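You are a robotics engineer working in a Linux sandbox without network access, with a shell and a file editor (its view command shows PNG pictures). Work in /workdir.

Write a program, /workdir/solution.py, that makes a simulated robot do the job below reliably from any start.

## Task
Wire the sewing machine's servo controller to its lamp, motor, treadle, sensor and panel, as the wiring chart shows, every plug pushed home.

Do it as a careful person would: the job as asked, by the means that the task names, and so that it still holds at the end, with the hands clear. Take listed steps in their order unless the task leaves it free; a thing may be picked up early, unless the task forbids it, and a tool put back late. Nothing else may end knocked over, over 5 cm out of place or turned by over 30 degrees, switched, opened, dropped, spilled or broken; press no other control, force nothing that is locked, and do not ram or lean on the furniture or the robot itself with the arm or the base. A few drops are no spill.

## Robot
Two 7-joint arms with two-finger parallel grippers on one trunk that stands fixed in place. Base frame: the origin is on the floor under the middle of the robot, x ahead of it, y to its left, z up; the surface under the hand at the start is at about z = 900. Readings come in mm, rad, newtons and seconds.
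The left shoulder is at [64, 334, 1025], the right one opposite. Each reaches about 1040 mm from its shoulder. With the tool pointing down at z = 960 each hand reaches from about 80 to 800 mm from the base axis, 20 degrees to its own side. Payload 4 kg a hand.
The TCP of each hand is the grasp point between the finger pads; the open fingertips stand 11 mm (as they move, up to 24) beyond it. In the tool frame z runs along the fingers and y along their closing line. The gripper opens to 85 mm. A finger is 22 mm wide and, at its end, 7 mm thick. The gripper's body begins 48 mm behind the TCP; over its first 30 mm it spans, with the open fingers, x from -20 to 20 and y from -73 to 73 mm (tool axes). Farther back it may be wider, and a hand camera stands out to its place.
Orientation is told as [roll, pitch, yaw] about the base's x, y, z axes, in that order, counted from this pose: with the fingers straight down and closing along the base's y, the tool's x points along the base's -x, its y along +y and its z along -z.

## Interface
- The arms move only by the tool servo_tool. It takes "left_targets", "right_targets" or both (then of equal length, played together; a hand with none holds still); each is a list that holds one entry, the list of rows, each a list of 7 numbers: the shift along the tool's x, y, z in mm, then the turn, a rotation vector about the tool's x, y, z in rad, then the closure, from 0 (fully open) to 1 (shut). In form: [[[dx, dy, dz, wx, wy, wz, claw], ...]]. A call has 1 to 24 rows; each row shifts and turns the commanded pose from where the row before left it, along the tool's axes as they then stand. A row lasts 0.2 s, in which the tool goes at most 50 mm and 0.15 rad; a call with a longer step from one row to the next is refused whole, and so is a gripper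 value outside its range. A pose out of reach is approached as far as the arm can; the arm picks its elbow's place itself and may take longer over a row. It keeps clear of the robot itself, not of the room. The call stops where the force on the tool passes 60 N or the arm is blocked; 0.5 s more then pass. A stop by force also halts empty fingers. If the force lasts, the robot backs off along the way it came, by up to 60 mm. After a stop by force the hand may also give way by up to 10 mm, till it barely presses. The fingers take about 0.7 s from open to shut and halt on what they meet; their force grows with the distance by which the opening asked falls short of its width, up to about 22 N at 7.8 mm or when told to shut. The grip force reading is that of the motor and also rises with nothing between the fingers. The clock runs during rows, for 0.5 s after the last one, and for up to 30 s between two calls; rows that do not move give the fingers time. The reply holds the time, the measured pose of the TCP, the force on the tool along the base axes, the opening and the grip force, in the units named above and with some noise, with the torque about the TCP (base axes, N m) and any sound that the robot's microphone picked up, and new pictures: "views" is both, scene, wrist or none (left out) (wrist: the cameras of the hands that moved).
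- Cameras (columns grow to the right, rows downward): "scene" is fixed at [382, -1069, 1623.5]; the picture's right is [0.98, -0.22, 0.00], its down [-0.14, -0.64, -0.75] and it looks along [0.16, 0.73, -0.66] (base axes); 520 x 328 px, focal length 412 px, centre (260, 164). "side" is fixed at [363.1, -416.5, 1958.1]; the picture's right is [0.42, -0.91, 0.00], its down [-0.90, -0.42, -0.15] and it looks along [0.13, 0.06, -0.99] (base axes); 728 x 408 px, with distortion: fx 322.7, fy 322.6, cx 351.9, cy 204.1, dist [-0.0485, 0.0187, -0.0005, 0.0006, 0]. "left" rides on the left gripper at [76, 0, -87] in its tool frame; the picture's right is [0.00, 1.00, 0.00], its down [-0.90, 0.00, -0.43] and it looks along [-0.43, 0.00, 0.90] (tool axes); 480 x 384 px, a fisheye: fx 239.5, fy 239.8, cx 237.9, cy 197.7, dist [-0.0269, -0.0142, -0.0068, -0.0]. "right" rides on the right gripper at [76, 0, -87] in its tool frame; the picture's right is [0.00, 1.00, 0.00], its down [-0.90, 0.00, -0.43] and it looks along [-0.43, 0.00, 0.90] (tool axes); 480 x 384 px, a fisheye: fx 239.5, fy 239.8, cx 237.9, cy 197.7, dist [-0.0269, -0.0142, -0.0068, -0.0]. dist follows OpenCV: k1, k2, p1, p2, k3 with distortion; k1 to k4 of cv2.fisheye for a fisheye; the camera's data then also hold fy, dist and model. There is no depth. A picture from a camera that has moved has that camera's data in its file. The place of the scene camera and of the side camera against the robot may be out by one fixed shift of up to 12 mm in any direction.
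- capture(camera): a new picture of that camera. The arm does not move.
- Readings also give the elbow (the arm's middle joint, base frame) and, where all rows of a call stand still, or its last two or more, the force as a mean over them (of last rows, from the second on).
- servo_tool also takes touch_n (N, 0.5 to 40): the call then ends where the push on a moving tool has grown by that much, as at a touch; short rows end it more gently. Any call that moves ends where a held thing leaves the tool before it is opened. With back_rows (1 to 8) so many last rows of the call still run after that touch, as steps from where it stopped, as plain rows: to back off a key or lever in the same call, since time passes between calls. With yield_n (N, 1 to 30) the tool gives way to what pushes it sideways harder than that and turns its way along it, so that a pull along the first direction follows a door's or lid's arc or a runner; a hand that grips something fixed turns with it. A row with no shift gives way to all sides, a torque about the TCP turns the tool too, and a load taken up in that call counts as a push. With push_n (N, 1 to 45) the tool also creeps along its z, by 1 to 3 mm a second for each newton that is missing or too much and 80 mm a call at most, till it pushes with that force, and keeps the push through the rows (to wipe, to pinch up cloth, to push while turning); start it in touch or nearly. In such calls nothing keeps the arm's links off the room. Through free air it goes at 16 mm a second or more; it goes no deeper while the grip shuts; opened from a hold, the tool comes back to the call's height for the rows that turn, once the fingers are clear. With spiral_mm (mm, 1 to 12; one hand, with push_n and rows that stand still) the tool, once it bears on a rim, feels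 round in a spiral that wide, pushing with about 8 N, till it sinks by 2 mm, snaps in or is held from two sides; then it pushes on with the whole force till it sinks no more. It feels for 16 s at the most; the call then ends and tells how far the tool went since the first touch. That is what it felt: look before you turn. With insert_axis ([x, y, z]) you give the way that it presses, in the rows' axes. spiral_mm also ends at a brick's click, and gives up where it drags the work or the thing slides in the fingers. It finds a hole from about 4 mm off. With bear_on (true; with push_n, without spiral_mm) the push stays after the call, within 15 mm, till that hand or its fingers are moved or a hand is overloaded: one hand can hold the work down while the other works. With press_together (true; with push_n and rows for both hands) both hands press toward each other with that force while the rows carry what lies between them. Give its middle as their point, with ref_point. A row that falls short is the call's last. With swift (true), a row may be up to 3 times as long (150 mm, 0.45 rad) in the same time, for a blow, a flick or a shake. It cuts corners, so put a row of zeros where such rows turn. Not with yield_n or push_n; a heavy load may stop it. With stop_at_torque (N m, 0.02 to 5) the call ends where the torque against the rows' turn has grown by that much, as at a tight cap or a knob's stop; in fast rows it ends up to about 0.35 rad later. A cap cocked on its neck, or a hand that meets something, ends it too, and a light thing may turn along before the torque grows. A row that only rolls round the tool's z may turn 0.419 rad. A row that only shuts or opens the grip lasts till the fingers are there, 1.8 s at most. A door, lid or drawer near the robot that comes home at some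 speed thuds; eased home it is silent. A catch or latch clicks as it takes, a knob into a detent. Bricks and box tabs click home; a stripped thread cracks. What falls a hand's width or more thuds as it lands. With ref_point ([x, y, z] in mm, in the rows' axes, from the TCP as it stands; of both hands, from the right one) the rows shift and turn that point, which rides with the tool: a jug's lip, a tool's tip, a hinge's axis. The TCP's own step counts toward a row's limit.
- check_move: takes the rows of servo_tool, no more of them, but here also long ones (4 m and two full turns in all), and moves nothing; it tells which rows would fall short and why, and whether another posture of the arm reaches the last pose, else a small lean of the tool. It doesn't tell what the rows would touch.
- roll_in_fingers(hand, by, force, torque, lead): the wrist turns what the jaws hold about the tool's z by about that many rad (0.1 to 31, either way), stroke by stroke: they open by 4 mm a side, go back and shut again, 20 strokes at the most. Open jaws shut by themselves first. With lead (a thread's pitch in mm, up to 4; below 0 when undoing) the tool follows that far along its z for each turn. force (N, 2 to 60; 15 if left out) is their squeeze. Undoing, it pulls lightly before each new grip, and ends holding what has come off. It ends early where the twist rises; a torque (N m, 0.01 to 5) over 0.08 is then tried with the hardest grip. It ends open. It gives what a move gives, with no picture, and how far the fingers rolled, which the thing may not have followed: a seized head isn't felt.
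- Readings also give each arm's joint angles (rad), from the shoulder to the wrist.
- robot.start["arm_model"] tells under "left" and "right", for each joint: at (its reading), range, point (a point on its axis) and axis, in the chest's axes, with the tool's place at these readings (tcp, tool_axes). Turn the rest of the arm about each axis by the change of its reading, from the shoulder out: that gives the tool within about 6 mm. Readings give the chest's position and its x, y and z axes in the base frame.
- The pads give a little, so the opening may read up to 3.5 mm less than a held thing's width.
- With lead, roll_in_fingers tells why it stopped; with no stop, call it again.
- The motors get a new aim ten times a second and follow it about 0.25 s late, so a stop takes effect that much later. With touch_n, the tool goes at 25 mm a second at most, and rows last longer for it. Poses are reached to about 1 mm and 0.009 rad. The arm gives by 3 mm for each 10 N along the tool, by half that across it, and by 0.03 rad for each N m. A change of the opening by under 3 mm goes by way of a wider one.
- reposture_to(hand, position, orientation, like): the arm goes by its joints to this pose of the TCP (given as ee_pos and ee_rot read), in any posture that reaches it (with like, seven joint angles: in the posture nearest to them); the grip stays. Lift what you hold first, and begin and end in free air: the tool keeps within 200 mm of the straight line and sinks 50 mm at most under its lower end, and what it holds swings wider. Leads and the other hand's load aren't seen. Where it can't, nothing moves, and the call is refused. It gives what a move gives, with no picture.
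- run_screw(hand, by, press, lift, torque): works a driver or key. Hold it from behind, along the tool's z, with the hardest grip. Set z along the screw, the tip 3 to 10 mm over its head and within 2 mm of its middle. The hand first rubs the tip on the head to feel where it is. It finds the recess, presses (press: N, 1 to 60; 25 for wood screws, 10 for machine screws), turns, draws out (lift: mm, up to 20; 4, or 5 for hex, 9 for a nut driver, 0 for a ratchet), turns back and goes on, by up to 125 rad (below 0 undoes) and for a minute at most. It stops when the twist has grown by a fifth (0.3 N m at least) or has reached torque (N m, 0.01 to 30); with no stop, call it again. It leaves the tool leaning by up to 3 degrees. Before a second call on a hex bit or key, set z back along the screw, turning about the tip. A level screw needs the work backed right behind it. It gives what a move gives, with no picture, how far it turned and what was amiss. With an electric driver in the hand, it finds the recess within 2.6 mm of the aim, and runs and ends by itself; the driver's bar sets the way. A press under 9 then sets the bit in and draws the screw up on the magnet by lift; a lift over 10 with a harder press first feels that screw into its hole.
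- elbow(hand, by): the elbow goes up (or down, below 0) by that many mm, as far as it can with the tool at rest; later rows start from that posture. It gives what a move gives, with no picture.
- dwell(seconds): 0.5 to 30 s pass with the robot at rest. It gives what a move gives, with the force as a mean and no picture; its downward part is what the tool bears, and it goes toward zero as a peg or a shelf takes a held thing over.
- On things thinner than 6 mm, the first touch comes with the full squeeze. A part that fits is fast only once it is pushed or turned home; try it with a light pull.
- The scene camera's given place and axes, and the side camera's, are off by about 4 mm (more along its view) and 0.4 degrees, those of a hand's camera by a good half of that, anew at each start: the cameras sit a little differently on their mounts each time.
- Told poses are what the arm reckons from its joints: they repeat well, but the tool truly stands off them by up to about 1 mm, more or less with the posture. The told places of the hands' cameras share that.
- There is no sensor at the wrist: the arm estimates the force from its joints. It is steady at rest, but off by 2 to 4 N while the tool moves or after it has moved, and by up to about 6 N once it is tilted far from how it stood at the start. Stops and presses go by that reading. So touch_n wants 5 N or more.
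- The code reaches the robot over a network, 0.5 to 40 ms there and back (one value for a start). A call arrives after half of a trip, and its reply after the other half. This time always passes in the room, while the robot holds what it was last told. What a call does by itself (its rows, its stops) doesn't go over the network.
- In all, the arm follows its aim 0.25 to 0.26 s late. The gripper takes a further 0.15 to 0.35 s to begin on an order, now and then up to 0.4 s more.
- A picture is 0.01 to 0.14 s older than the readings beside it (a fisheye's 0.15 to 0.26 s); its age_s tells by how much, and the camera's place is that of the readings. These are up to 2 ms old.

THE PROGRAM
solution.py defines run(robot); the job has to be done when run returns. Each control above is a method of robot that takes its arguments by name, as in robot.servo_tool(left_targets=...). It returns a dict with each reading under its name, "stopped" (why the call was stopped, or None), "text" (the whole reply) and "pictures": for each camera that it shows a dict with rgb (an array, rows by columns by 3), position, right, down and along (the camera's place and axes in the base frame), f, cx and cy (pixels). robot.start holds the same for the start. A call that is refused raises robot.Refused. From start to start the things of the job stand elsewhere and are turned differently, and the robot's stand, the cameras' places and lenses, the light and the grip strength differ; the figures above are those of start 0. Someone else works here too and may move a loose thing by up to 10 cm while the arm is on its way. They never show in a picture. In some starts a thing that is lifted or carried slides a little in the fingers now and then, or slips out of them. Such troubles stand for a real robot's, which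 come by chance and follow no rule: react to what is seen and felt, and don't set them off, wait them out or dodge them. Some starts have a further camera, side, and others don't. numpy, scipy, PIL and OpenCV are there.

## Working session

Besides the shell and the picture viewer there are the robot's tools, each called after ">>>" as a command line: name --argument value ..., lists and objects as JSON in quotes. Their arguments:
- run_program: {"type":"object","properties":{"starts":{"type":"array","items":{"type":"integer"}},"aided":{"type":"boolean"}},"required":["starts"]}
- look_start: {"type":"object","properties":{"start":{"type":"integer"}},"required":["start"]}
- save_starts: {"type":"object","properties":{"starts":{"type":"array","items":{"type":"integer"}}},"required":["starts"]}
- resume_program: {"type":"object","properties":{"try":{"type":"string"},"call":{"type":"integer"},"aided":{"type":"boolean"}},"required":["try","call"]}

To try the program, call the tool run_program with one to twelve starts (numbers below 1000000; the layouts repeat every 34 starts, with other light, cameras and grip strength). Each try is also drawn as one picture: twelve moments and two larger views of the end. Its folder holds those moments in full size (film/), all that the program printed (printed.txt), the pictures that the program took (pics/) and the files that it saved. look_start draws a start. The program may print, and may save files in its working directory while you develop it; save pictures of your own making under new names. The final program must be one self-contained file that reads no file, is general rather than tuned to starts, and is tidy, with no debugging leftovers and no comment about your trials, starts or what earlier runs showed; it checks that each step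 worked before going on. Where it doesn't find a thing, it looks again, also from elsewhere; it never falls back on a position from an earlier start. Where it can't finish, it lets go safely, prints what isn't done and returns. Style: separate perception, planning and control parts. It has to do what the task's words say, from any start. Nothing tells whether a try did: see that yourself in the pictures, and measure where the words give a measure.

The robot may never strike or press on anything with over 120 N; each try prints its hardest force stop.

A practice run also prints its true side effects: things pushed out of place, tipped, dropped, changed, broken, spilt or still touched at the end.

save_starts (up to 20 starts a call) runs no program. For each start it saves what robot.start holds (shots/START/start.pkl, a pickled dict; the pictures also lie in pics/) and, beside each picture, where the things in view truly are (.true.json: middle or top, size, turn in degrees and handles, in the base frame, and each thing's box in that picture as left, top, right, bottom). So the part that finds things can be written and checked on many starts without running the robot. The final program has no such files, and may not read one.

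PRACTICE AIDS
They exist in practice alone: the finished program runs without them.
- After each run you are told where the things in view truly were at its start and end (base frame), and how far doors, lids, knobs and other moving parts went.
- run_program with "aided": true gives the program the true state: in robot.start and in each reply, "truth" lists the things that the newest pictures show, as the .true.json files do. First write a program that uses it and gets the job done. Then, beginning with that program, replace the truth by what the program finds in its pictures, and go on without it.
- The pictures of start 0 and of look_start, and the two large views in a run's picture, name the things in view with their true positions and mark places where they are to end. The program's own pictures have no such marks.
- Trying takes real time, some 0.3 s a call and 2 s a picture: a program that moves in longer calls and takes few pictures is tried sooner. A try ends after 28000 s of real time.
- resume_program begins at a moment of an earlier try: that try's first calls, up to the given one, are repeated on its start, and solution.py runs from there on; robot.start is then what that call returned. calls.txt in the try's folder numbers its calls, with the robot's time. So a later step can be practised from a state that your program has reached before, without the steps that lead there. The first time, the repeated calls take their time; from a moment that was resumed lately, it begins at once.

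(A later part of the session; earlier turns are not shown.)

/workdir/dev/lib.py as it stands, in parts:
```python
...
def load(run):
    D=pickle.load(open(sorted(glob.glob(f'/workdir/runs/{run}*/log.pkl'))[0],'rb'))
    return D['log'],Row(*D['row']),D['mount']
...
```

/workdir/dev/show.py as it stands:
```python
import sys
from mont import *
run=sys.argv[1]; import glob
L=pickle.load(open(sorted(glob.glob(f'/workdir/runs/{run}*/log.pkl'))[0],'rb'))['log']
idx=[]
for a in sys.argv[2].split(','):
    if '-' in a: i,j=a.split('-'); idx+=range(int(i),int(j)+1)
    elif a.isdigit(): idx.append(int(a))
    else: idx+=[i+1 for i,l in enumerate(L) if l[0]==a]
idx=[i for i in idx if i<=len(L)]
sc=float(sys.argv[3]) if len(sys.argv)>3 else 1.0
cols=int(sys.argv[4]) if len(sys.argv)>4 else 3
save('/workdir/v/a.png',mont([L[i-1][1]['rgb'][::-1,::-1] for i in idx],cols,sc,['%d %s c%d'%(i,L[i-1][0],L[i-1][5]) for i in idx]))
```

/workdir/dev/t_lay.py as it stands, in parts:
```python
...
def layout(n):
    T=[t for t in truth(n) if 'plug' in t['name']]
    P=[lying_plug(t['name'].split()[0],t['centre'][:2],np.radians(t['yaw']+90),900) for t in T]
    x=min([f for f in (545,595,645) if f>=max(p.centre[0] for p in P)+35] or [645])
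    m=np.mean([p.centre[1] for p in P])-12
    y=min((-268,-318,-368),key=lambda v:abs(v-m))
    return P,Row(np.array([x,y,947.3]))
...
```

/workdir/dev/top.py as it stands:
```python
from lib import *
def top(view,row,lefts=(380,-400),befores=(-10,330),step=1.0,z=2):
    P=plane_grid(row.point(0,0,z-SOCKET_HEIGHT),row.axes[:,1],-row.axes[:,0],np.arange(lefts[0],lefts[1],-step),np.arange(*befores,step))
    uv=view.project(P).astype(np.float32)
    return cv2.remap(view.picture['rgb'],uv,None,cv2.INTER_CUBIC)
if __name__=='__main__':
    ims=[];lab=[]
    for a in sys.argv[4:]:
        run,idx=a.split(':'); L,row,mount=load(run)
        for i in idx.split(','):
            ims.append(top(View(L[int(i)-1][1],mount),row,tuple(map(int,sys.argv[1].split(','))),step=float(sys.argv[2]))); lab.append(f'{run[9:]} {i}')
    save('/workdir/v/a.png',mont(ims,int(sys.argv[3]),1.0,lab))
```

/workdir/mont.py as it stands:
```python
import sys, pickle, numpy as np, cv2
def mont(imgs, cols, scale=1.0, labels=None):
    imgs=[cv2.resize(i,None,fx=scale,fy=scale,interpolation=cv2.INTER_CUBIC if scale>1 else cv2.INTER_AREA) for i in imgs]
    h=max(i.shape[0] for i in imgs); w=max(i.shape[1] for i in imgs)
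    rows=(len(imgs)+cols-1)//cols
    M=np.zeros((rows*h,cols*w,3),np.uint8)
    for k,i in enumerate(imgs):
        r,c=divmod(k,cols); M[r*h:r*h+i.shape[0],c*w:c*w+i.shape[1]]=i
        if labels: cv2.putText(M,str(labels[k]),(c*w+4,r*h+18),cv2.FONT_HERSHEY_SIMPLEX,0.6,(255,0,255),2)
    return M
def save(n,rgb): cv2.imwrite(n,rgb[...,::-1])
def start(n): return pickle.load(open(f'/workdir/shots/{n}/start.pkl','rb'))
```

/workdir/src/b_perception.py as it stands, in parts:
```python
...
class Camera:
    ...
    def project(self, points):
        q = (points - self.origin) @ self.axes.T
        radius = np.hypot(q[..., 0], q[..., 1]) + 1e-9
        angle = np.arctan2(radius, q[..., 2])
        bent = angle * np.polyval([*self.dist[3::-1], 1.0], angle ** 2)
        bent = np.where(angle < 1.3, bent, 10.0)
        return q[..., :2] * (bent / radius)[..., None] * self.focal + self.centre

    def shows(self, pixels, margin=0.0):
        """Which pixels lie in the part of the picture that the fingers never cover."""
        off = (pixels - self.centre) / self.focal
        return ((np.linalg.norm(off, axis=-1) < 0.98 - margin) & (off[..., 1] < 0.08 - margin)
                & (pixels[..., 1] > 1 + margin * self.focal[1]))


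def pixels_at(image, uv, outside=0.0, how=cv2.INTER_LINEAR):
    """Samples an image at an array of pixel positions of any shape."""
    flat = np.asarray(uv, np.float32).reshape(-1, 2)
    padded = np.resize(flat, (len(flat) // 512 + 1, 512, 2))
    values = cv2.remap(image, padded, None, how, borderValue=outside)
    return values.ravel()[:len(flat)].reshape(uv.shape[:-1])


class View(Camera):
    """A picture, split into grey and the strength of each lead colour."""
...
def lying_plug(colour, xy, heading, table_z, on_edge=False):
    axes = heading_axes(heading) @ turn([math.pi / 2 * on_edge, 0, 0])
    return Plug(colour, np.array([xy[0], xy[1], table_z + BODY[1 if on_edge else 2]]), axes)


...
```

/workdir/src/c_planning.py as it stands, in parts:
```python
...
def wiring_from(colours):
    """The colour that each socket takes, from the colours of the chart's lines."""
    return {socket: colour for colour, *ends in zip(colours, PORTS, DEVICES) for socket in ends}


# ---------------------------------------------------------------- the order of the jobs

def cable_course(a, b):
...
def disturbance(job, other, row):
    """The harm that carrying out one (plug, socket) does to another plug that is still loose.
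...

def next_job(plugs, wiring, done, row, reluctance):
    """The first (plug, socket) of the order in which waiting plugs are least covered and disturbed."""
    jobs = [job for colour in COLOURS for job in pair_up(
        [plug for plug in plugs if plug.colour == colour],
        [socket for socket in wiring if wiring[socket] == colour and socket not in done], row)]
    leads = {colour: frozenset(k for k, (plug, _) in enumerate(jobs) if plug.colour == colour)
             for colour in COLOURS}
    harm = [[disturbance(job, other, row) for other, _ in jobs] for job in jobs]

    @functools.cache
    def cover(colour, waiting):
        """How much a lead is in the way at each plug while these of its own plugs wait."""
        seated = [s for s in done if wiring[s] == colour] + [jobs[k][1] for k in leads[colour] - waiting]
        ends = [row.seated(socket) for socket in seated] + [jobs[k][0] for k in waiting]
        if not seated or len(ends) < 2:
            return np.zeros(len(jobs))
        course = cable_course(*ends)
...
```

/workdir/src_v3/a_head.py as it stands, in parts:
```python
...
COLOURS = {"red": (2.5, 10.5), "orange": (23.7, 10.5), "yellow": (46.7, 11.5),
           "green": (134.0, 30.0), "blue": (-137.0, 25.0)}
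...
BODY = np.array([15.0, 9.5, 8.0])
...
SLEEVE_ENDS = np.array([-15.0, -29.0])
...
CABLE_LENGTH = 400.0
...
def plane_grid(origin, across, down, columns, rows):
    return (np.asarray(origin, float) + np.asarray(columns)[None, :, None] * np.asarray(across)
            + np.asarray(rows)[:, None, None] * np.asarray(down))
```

View /workdir/v/a.png

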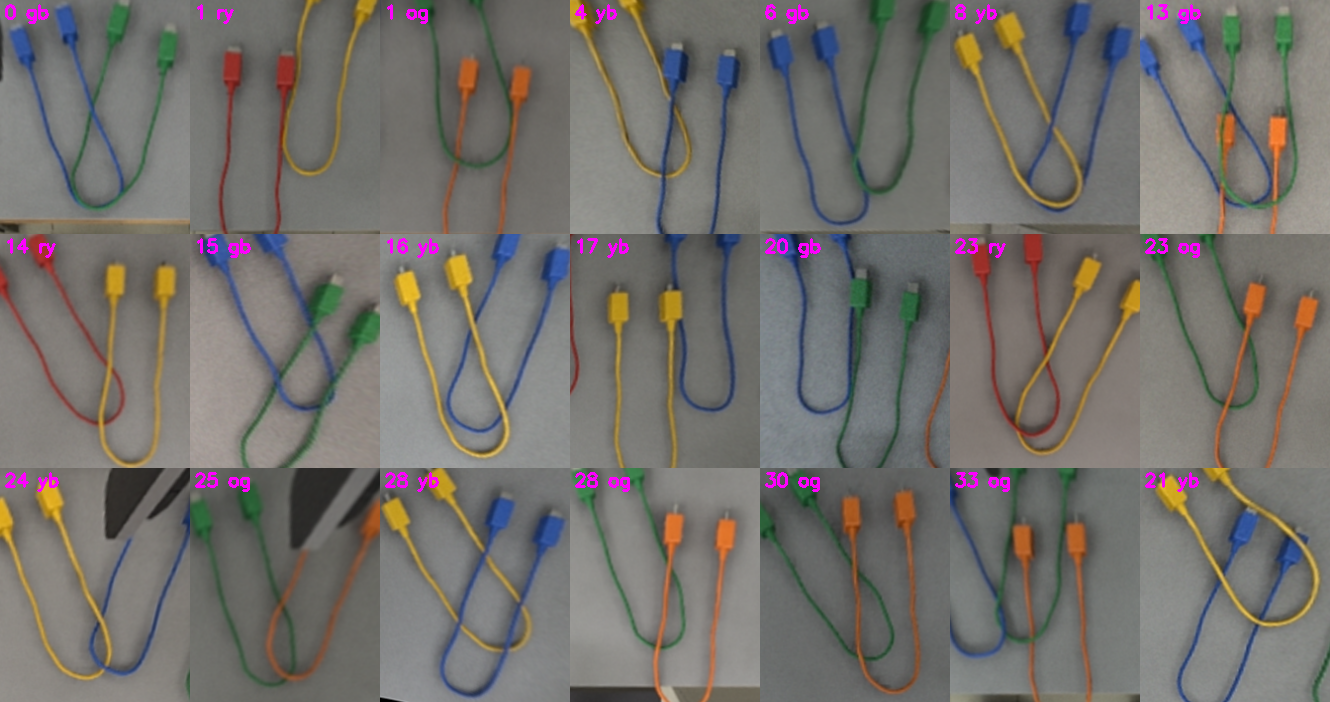

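```bash
cd /workdir && export PYTHONPATH=/workdir/dev:$PYTHONPATH; sq(){ sed -E 's/\(right hand\): the force on the tool changed by as much as was asked[^[]*/touch /; s/ +/ /g; s/\[ /[/g' | cut -c1-${1:-190}; }; for s in 2 49 57; do grep -B3 -E "STOP.*(60 N|limit|passed|the ar)" runs/015_start$s/say.txt | grep -v "touch" | sq 200 | tail -4; done; grep -h -B3 "not reach" runs/015_start{53,42,49}/say.txt | sq 140; grep -h "SWING" runs/015*/say.txt | wc -l; grep -h -E "hover|shut" runs/015_start49/say.txt | awk '$0 ~ /#(15[0-9]|16[0-9]|17[0-9]|2[0-3][0-9])\]/' | grep hover | sq 90
```

```text
[1359 #261] hover [100.3 -142.8 -34.3] [32.1 -0.7 -7.9] 0.9 [0.67, 0.87]
[1359 #261] grasp 2933 entry [-7.8 8.5 13.5] grip [-8. 1.9 3. ] skew 0.0 sweeps exit [] merit 2.5
[1368 #262] >> stops so far: 1, the hardest at 60 N
[1368 #262] STOP c1103 stopped in row 4 (right hand): the force on the tool passed its limit at 60 N (the readings are from after the [535.1 -409.4 917.9] [-1. 1.9 0.4] 0.0
[962 #174] shut 16.1 [2.1 1.3 0.4] [0.4 0. -0.7]
[973 #174] TROUBLE the green plug stood on its edge
[976 #174] >> stops so far: 1, the hardest at 64 N
[976 #174] STOP c766 stopped in row 4 (right hand): the force on the tool passed its limit at 64 N (the readings are from after the [484.9 -434.7 981.8] [14.9 1.3 -11.1] 26.5
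[801 #154] shut 16.0 [0.5 -2.4 0.2] [0.2 0.1 0.5]
[807 #154] >> the right upper arm leant on something, up to 17 N
[807 #154] >> stops so far: 1
[807 #154] STOP c657 stopped in row 7 (right hand): the arm was blocked; the commanded pose is now the measured one [394.1 -292.1 925. ] [-2.2 1.5 -0.5] 16.0
[359 #62] push 7.4/2 3.7/11 -0.0/7* -0.1/12 -0.1/18 [-18. -2.2 2.1] [0.1 0.2 -0.2] 
[366 #63] seat port 1 [-0.3 0.4 -0. ] [0.1 -0.2 0.1] 1.0
[368 #64] JOB red port 2 [150.9 219.2] 6
[374 #65] TROUBLE the right arm does not reach [436. 3. 1012.]
--
[661 #121] SWING -0.12179487366478652
[666 #121] SWING -0.1437338048432861
[668 #121] SWING -0.11865358962668585
[672 #121] TROUBLE the right arm does not reach [526. -658. 968.]
--
[1022 #180] >> stops so far: 1, the hardest at 64 N
[1022 #180] >> stops so far: 1, the hardest at 64 N
[1023 #180] >> stops so far: 1, the hardest at 64 N
[1023 #180] TROUBLE the right arm does not reach [568. -266. 1022.]
28
[810 #152] hover [92. -200.4 -37.2] [58.8 0.2 -23.9] 0.87 [0.65, 0.62]
[844 #157] hover [100.4 199.6 -39.4] [-0.3 0.2 25.2] 1.0 [1.0, 1.0, 1.0]
[885 #164] hover [99.9 -166.6 -39.5] [-0. 0.1 -7.2] 0.47 [0.65, 0.64]
[918 #169] hover [152.4 -332.4 -37.5] [90.9 -0.8 -71.5] 0.88 [0.67, 0.63, 0.58]
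[952 #173] hover [121.6 -197.3 -37.7] [89.8 0.1 -26.6] 0.83 [0.61, 0.55]
[987 #178] hover [236.7 -288.9 -37.9] [91. 0.1 -72. ] 1.0 [0.64, 0.72, 0.62]
[1156 #205] hover [178.4 -294. -36. ] [17.9 3.2 -91.5] 0.87 [0.66, 0.6, 0.65]
[1182 #210] hover [189.5 -313. -36.5] [14.9 -3.7 -88.7] 0.84 [0.71, 0.54, 0.64]
[1213 #214] hover [196.4 -335.5 -37.8] [89.5 -0.4 -15.5] 0.81 [0.6, 0.69, 0.51]
[1241 #220] hover [189.6 -355.4 -39.4] [0.5 -0.2 -22.5] 0.19 [0.65, 0.82]
[1251 #224] hover [189.3 -357.2 -37.2] [6. -13.3 -27.1] 0.41 [0.64, 0.81]
[1285 #229] hover [215.3 -403.7 -38.1] [89.6 -0.4 -36.3] 1.0 [0.64, 0.68, 0.57]
[1318 #234] hover [198.1 -414.4 -39.2] [0.3 0.1 -43.8] 0.4 [0.66, 0.67, 0.58]
[1347 #238] hover [243.9 -386.3 -31.4] [4.1 14.5 -69.4] 0.72 [0.87, 0.81, 0.72]
```

```bash
cd /workdir && export PYTHONPATH=/workdir/dev:$PYTHONPATH; python dev/show.py 015_start49 152,153,154,164,169,173,174,178,210,214,224,229 0.62 4; sed -n '760,767p' runs/015_start49/calls.txt | cut -c1-130; sed -n '1099,1104p' runs/015_start2/calls.txt | cut -c1-130; grep -E "^ *2(8[0-9]|9[0-9])\b" runs/015_start53/calls.txt | cut -c1-110 | tail -14
```

```text
760 965.8 s servo_tool
761 967.7 s servo_tool
762 969.2 s servo_tool
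763 970.9 s servo_tool
764 972.8 s servo_tool
765 974.5 s servo_tool
766 975.8 s servo_tool
767 977.1 s servo_tool
1099 1363.8 s servo_tool
1100 1365.5 s servo_tool
1101 1366.6 s servo_tool
1102 1366.6 s capture
1103 1368.5 s servo_tool
1104 1370.2 s servo_tool
286 355.9 s servo_tool
287 357.0 s servo_tool
288 357.7 s servo_tool
289 358.4 s servo_tool
290 359.1 s servo_tool
291 360.0 s servo_tool
292 361.9 s servo_tool
293 363.6 s servo_tool
294 364.8 s elbow
295 365.9 s servo_tool
296 365.9 s capture
297 366.9 s servo_tool
298 368.0 s servo_tool
299 368.0 s capture
```

View /workdir/v/a.png

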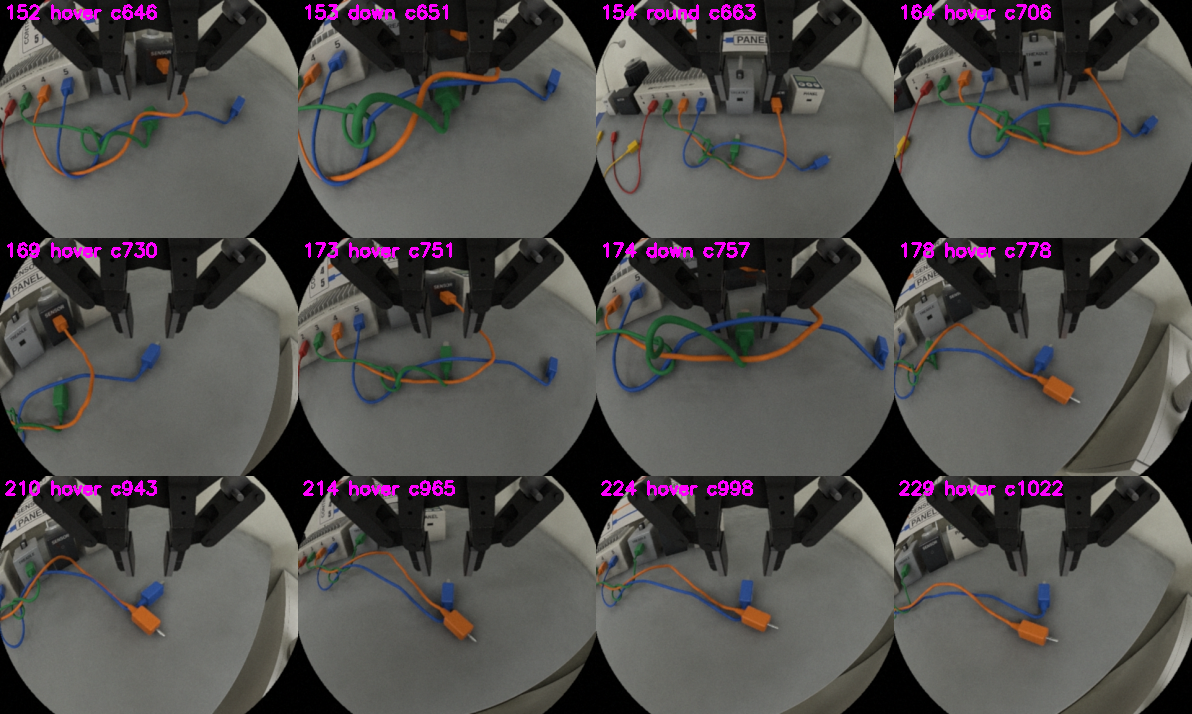

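```bash
cd /workdir && cat > dev/edit.py <<'E'
def sub(path, *pairs):
    s=open(path).read()
    for a,b in pairs:
        assert s.count(a)==1,(path,a,s.count(a))
        s=s.replace(a,b)
    open(path,'w').write(s)
def between(path,a,b,new):
    s=open(path).read(); i=s.index(a); j=s.index(b,i) if b else len(s)
    open(path,'w').write(s[:i]+new+s[j:])
E
cat >> src/b_perception.py <<'E'


# ---------------------------------------------------------------- how the leads lie across each other

class TableMap:
    """The lead colours on the table, 1 mm to a pixel, each place as the nearest view shows it."""

    def __init__(self, views, row):
        self.corner = row.origin[:2] - [390, 470]
        points = plane_grid([*self.corner, row.table_z + 3], [1, 0, 0], [0, 1, 0], range(390), range(860))
        self.mask = {colour: np.zeros(points.shape[:2], np.float32) for colour in COLOURS}
        nearest = np.full(points.shape[:2], np.inf)
        for view in views:
            pixels, distance = view.project(points), np.linalg.norm(points - view.origin, axis=-1)
            is_nearer = view.shows(pixels) & (distance < nearest)
            nearest[is_nearer] = distance[is_nearer]
            for colour, mask in self.mask.items():
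                mask[is_nearer] = pixels_at(view.mask[colour], pixels[is_nearer])
        self.mask = {colour: cv2.GaussianBlur(mask, (0, 0), 1.3) for colour, mask in self.mask.items()}

    def at(self, colour, xy):
        return pixels_at(self.mask[colour], xy - self.corner)

    def trace(self, plug):
        """Follows a lead from this plug to its other end; returns how well that went, and the course."""
        looks = 0.6 * self.mask[plug.colour] + 0.4 * np.minimum(sum(self.mask.values()), 1)
        bends = np.linspace(-0.24, 0.24, 9)
        courses = np.array([[plug.point(along)[:2] for along in np.arange(BODY[0], SLEEVE_ENDS[1] - 1, -4)]])
        headings, scores = np.array([plug.heading]), np.zeros(1)
        for _ in range(courses.shape[1] - 1 + round(CABLE_LENGTH / 4)):
            headings = headings[:, None] + bends
            ends = courses[:, -1:] - 4 * np.stack([np.cos(headings), np.sin(headings)], -1)
            scores = (scores[:, None] + pixels_at(looks, ends - self.corner) - 6 * bends ** 2).ravel()
            headings, ends, order = headings.ravel(), ends.reshape(-1, 2), np.argsort(-scores)
            cells = np.column_stack([ends / 1.5, headings / 0.1]).round()[order]
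            kept = order[np.sort(np.unique(cells, axis=0, return_index=True)[1])[:500]]
            courses = np.concatenate([courses[kept // len(bends)], ends[kept, None]], axis=1)
            headings, scores = headings[kept], scores[kept]
        return scores[0], courses[0]


@dataclass
class Crossing:
    """A place where one lead lies over another."""
    upper: str
    lower: str
    point: np.ndarray
    twist: float        # +1 or -1 by its handedness, less where it is not clear which lead is on top


def trace_leads(views, row, plugs):
    """The course of each lead from plug to plug, as points 4 mm apart, and where leads cross."""
    table = TableMap(views, row)
    courses = {colour: max((table.trace(plug) for plug in plugs if plug.colour == colour), key=lambda t: t[0])[1]
               for colour in {plug.colour for plug in plugs}}
    crossings = []
    for one, other in itertools.combinations(sorted(courses), 2):
        a, b = (courses[colour] @ [1, 1j] for colour in (one, other))
        step_a, step_b, gap = np.diff(a)[:, None], np.diff(b)[None], b[None, :-1] - a[:-1, None]
        area = (step_a.conj() * step_b).imag + 1e-9
        share_a, share_b = ((gap.conj() * step).imag / area for step in (step_b, step_a))
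        for i, j in np.argwhere((share_a >= 0) & (share_a < 1) & (share_b >= 0) & (share_b < 1)):
            point = courses[one][i] + share_a[i, j] * (courses[one][i + 1] - courses[one][i])
            on_top = np.clip(2.5 * (table.at(one, point) - table.at(other, point)), -1, 1)
            upper, lower = (one, other) if on_top > 0 else (other, one)
            crossings.append(Crossing(upper, lower, point, on_top * np.sign(area[i, j])))
    return courses, crossings
E
export PYTHONPATH=/workdir/dev:$PYTHONPATH; python - <<'E'
from edit import *
sub('src/c_planning.py',
('''# ---------------------------------------------------------------- the order of the jobs
''','''# ---------------------------------------------------------------- tangles

def plug_along(colour, course, index, table_z):
    """A plug that lies at this point of a course and points toward its start."""
    x, y = course[index - 3] - course[index + 3]
    return lying_plug(colour, course[index], math.atan2(y, x), table_z)


def plan_unhooking(courses, crossings, table_z):
    """Where two leads are hooked into each other: a plug to lift over the other lead, and its new place.

    That undoes the crossing next to the plug and leaves the other lead on top. None if none are hooked.
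    """
    moves = []
    for colour, other in itertools.permutations(courses, 2):
        shared = [crossing for crossing in crossings if {crossing.upper, crossing.lower} == {colour, other}]
        if abs(sum(crossing.twist for crossing in shared)) < 1.4:
            continue
        middle = (courses[other] + courses[other][::-1]) / 2
        for course in (courses[colour], courses[colour][::-1]):
            indices = KDTree(course).query([crossing.point for crossing in shared])[1]
            if shared[indices.argmin()].upper == colour:
                moves.append((indices.min(), plug_along(colour, course, 4, table_z),
                              plug_along(colour, middle, 18, table_z)))
    return min(moves, key=lambda move: move[0])[1:] if moves else None


def trapping_pairs(courses, crossings):
    """The (upper, lower) leads where a plug of the lower lies within the loop of the upper."""
    return {(crossing.upper, crossing.lower) for crossing in crossings for end in (4, -5)
            if abs(crossing.twist) > 0.5 and cv2.pointPolygonTest(
                courses[crossing.upper].astype(np.float32), courses[crossing.lower][end].tolist(), True) > -6}


# ---------------------------------------------------------------- the order of the jobs
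'''),
('''def next_job(plugs, wiring, done, row, reluctance):
    """The first (plug, socket) of the order in which waiting plugs are least covered and disturbed."""
''','''def next_job(plugs, wiring, done, row, traps, reluctance):
    """The first (plug, socket) of the order in which waiting plugs are least covered and disturbed.

    A trapped lead waits for the one on top of it, since it would hook round that if it were lifted.
    """
'''),
('''    harm = [[disturbance(job, other, row) for other, _ in jobs] for job in jobs]
''','''    harm = [[disturbance(job, other, row) + 10 * ((other.colour, job[0].colour) in traps) for other, _ in jobs]
            for job in jobs]
'''))
E
cat > dev/t_cross.py <<'E'
from top import *
from t_lay import layout
import time
ims=[];lab=[]
W=wiring_from(['yellow','red','green','orange','blue'])
for n in map(int,sys.argv[1:]):
    P,row=layout(n); S=pickle.load(open(f'/workdir/shots/{n}/start.pkl','rb'))
    Vs=[View(S['pictures'][cam],np.zeros(6)) for cam in ('left','right')]
    for V in Vs: V.shows=lambda px,V=V: pixels_at(ndimage.minimum_filter(V.grey,1).astype(np.float32),px)>0
    T=[TableMap([V],row) for V in Vs]; M=T[0]
    for c in COLOURS: M.mask[c]=np.where((np.arange(860)+M.corner[1]>-230)[:,None],T[0].mask[c],T[1].mask[c])
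    real=TableMap; TableMap=lambda *a:M; t=time.time()
    import lib; lib.TableMap=TableMap
    C,X=trace_leads(Vs,row,P); lib.TableMap=TableMap=real
    h=plan_unhooking(C,X,900); tr=trapping_pairs(C,X)
    done=set(); seq=[]
    while P:
        p,s=next_job(P,W,done,row,tr,lambda p,s:0); P=[q for q in P if q is not p]; done.add(s); seq.append(p.colour[0]+(s.name[-1] if 'port' in s.name else 'D'))
    print(n,[f'{x.upper[0]}/{x.lower[0]}{x.twist:+.1f}' for x in X],h and h[0].colour,tr or '',*(seq if tr else []))
    if h or tr:
        col=dict(red=(255,0,0),orange=(255,140,0),yellow=(255,255,0),green=(0,200,0),blue=(60,60,255))
        im=sum(M.mask[c][...,None]*np.array(col[c]) for c in COLOURS).clip(0,255).astype(np.uint8).copy()
        for c in C: cv2.polylines(im,[(C[c]-M.corner).round().astype(np.int32)],False,(255,255,255),1)
        for p in h or []: cv2.line(im,*[tuple((p.point(a)[:2]-M.corner).round().astype(int).tolist()) for a in (15,-29)],(255,0,255),3)
        ims.append(cv2.resize(im.transpose(1,0,2)[::-1,::-1][:340],None,fx=.52,fy=.52,interpolation=cv2.INTER_AREA)); lab.append(str(n))
save('/workdir/v/a.png',mont(ims,3,1.0,lab))
E
time python dev/t_cross.py 0 1 2 4 6 8 13 14 15 16 17 20 21 23 24 25 28 30 33 | tr -d "'"
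```

```text
0 [b/g+1.0, g/b+1.0, g/b-1.0, g/b+1.0] blue 
1 [o/g-1.0, o/g+1.0, o/g-1.0, o/g+1.0, o/g-1.0, o/g+1.0, o/g-1.0, o/g+1.0, o/g-1.0, o/g+1.0, o/g-1.0, o/g+1.0, o/g-1.0, o/g+1.0, o/g-1.0, o/g+1.0, o/g-1.0, o/g+1.0, o/g-1.0] None {(orange, green)} oD o4 gD g3 bD b5 y1 r2 rD yD
2 [y/b+1.0, b/y+1.0] yellow 
4 [b/y-1.0, b/y+0.8] None 
6 [b/g+1.0, b/g-1.0, b/g+1.0, b/g-1.0, b/g+1.0, b/g-1.0, b/g+1.0, b/g-1.0, g/b-0.8] None {(green, blue), (blue, green)} gD g3 o4 oD bD b5 y1 r2 rD yD
8 [b/g-1.0, g/b+0.0, y/b-1.0, b/y-0.0, y/g-1.0, y/g+1.0, y/g-1.0, y/g+1.0, y/g-1.0, y/g+1.0] None {(yellow, green)} y1 yD g3 o4 oD gD bD b5 r2 rD
13 [g/b-0.9, g/b+1.0, o/b-1.0, o/g+0.2, g/o+1.0] None {(green, orange)} g3 gD oD bD b5 o4 y1 r2 rD yD
14 [o/g-1.0, o/g+1.0, o/g-1.0, o/g+1.0, o/g-1.0, o/g+1.0, o/g-1.0, o/g+1.0, o/g-1.0, o/g+1.0, y/r+1.0, y/r-1.0] None {(orange, green)} o4 oD gD g3 bD b5 y1 r2 rD yD
15 [b/g-1.0, b/g+1.0, b/g-1.0, b/g+1.0, b/g-1.0, b/g+1.0, b/g-1.0, b/g+1.0, b/g-1.0, g/b-0.9, y/g+1.0, y/g-1.0] blue {(green, blue), (yellow, green)} y1 yD g3 gD o4 oD bD b5 r2 rD
16 [y/b+1.0, y/b-1.0] None 
17 [] None 
20 [] None 
21 [y/b+0.6, y/b-1.0, y/b+1.0] None {(yellow, blue)} y1 r2 rD yD gD g3 o4 oD bD b5
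23 [o/g-1.0, o/g+1.0, r/y-1.0, y/r-1.0] yellow 
24 [y/b-1.0, b/y-1.0] yellow 
25 [o/g+1.0, o/g-1.0, o/g+1.0, o/g-1.0, o/g+1.0, o/g-1.0, o/g+1.0, o/g-1.0, o/g+1.0, o/g-1.0] None {(orange, green)} o4 oD gD g3 bD b5 y1 r2 rD yD
28 [b/y+1.0, b/y-1.0, b/y+0.5, b/y-0.8, o/g-1.0, o/g+1.0] None 
30 [o/g+1.0, o/g-1.0] None 
33 [o/g+1.0, o/g-1.0, o/g+1.0, o/g-1.0, o/g+1.0, o/g-1.0, o/g+1.0, o/g-1.0, o/g+1.0, o/g-1.0, o/g+1.0, o/g-1.0, o/g+1.0, o/g-1.0, o/g+1.0, o/g-1.0] None {(orange, green)} oD o4 g3 gD bD b5 y1 r2 rD yD
real	1m27.171s
user	1m22.662s
sys	0m0.709s
```

View /workdir/v/a.png

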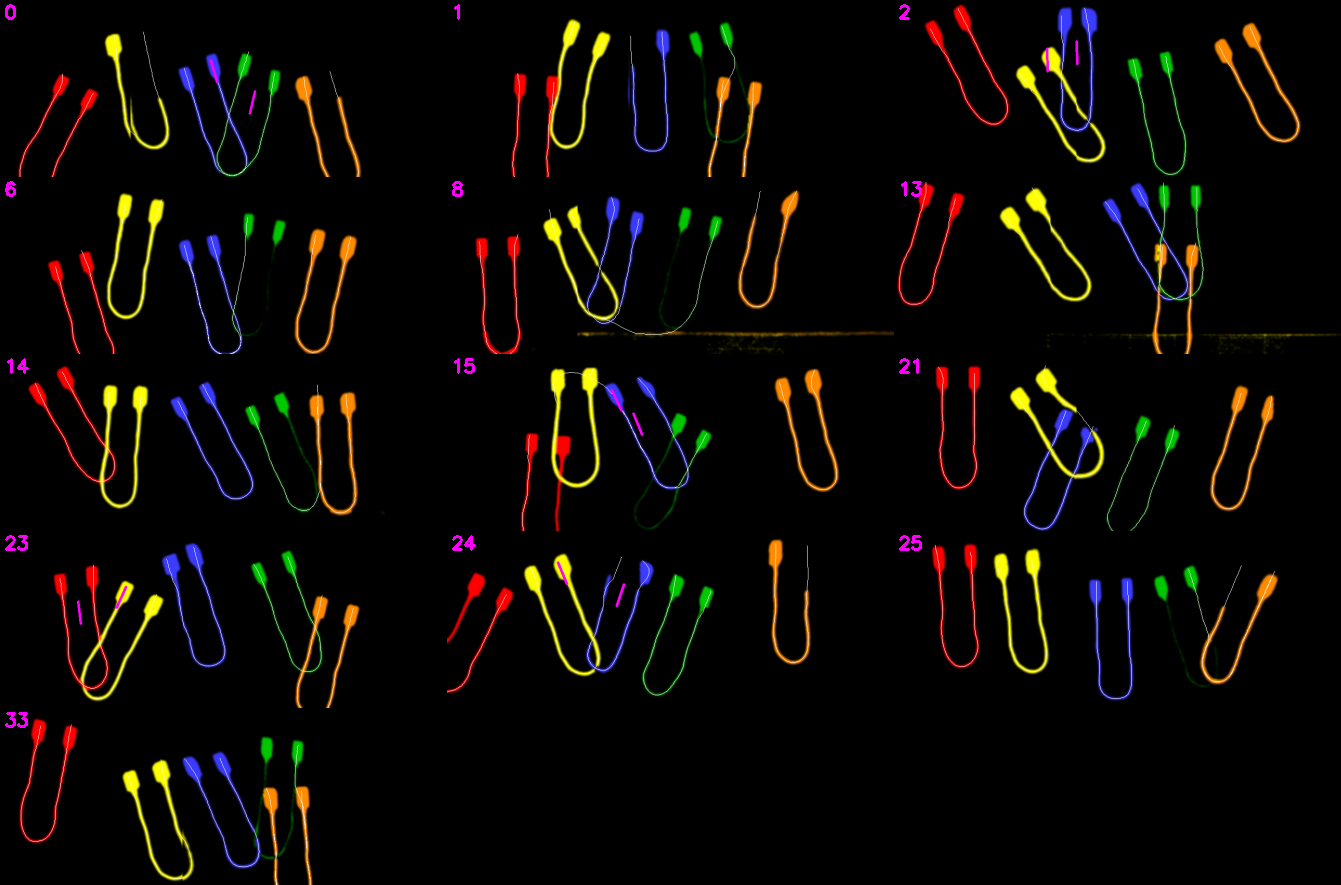

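```bash
cd /workdir && ls && wc -l src/* && cat src/a_head.py && cat build.py
```

```text
build.py
dev
mont.py
pics
runs
shots
solution.py
src
src_v1
src_v2
src_v3
start0
truth.py
v
   99 src/a_head.py
  586 src/b_perception.py
  328 src/c_planning.py
  592 src/d_control.py
 1605 total
"""Wires the servo controller to its lamp, motor, treadle, sensor and panel.

The right hand does the work, guided by its own camera. Lengths are in mm,
angles in rad and forces in N; positions are in the robot's base frame.
"""
import contextlib
import functools
import itertools
import math
from dataclasses import dataclass
import pickle, time  #DBG

import cv2
import numpy as np
from scipy import ndimage
from scipy.optimize import least_squares
from scipy.spatial import KDTree
from scipy.spatial.transform import Rotation

UP = np.array([0.0, 0.0, 1.0])
TABLE_Z = 900.0


@dataclass(frozen=True)
class Connector:
    """The metal tip of a plug, which is also the shape of its socket."""
    width: float
    height: float
    length: float
    is_round: bool = False


@dataclass(frozen=True)
class Socket:
    name: str
    left: float             # along the row of fronts, from port 3
    connector: Connector
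    on_black: bool = False


BARREL = Connector(5.5, 5.5, 10.0, True)
JACK = Connector(3.5, 3.5, 14.0, True)
WIDE = Connector(14.0, 4.5, 9.0)
FLAT = Connector(12.0, 4.5, 9.0)
SQUARE = Connector(11.7, 8.0, 13.0)

# The chart's lines join these, from the top down.
PORTS = [Socket("port 1", 90, BARREL), Socket("port 2", 45, WIDE), Socket("port 3", 0, SQUARE),
         Socket("port 4", -45, JACK), Socket("port 5", -90, FLAT)]
DEVICES = [Socket("lamp", 300, BARREL), Socket("motor", 190, WIDE, True),
           Socket("treadle", -175, SQUARE), Socket("sensor", -255, JACK, True),
           Socket("panel", -340, FLAT)]
SOCKETS = PORTS + DEVICES
SOCKET_HEIGHT = 47.3

# Hue and the hue's tolerance, in degrees.
COLOURS = {"red": (2.5, 10.5), "orange": (23.7, 10.5), "yellow": (46.7, 11.5),
           "green": (134.0, 30.0), "blue": (-137.0, 25.0)}

# A plug's own axes: toward its tip, to its left, up. The origin is the middle of its body.
BODY = np.array([15.0, 9.5, 8.0])
BODY_OUTLINE = np.array([15.15, 9.25, 7.9])     # the half sizes as the body's colour shows them
BODY_ROUNDING = 1.6
SLEEVE_ENDS = np.array([-15.0, -29.0])
SLEEVE_RADII = np.array([4.8, 2.9])
CABLE_LENGTH = 400.0


def unit(v):
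    return v / (np.linalg.norm(v, axis=-1, keepdims=True) + 1e-12)


def turn(vector):
    return Rotation.from_rotvec(vector).as_matrix()


def turn_between(a, b):
    """The rotation vector, in base axes, that takes the axes a to the axes b."""
    return Rotation.from_matrix(b @ a.T).as_rotvec()


def wrapped(angle):
    return (angle + math.pi) % math.tau - math.pi


def heading_axes(heading):
    return turn(UP * heading)


def box_grid(*ranges):
    """All the points whose three coordinates come from these ranges."""
    return np.stack(np.meshgrid(*ranges, indexing="ij"), -1).reshape(-1, 3).astype(float)


def plane_grid(origin, across, down, columns, rows):
    return (np.asarray(origin, float) + np.asarray(columns)[None, :, None] * np.asarray(across)
            + np.asarray(rows)[:, None, None] * np.asarray(down))


import sys, glob, re, pickle
import numpy as np
text = ''.join(open(f).read() for f in sorted(glob.glob('/workdir/src/[a-z]_*.py')))
args = dict(a.split('=') for a in sys.argv[1:] if '=' in a)
if 'final' in sys.argv:
    text = ''.join(l for l in text.splitlines(True) if not l.rstrip().endswith('#DBG'))
    text = text.replace(', label=""', '').replace('picture(label)', 'picture()')
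    text = re.sub(r'\.(view|picture)\("\w+"\)', r'.\1()', text)
    text = re.sub(r'\n{4,}', '\n\n\n', text)
    text = re.sub(r'\n\n\n(?=    )', '\n\n', text)
else:
    resume = start = None
    if 'run' in args:
        D = pickle.load(open(sorted(glob.glob(f"/workdir/runs/{args[chr(114)+chr(117)+chr(110)]}*/log.pkl"))[0], 'rb'))
        call = int(args['call'])
        resume = D['states'][min(D['states'], key=lambda k: abs(k - call))]
        start = D['start']
    text = text.replace('NAIVE, RESUME, START, DROPS = False, None, None, 0', f"NAIVE, RESUME, START, DROPS = {'naive' in sys.argv}, {resume!r}, {start!r}, {args.get('drops', 0)}")
compile(text, 'solution.py', 'exec')
open('/workdir/solution.py', 'w').write(text)
print(len(text.splitlines()), 'lines')
```

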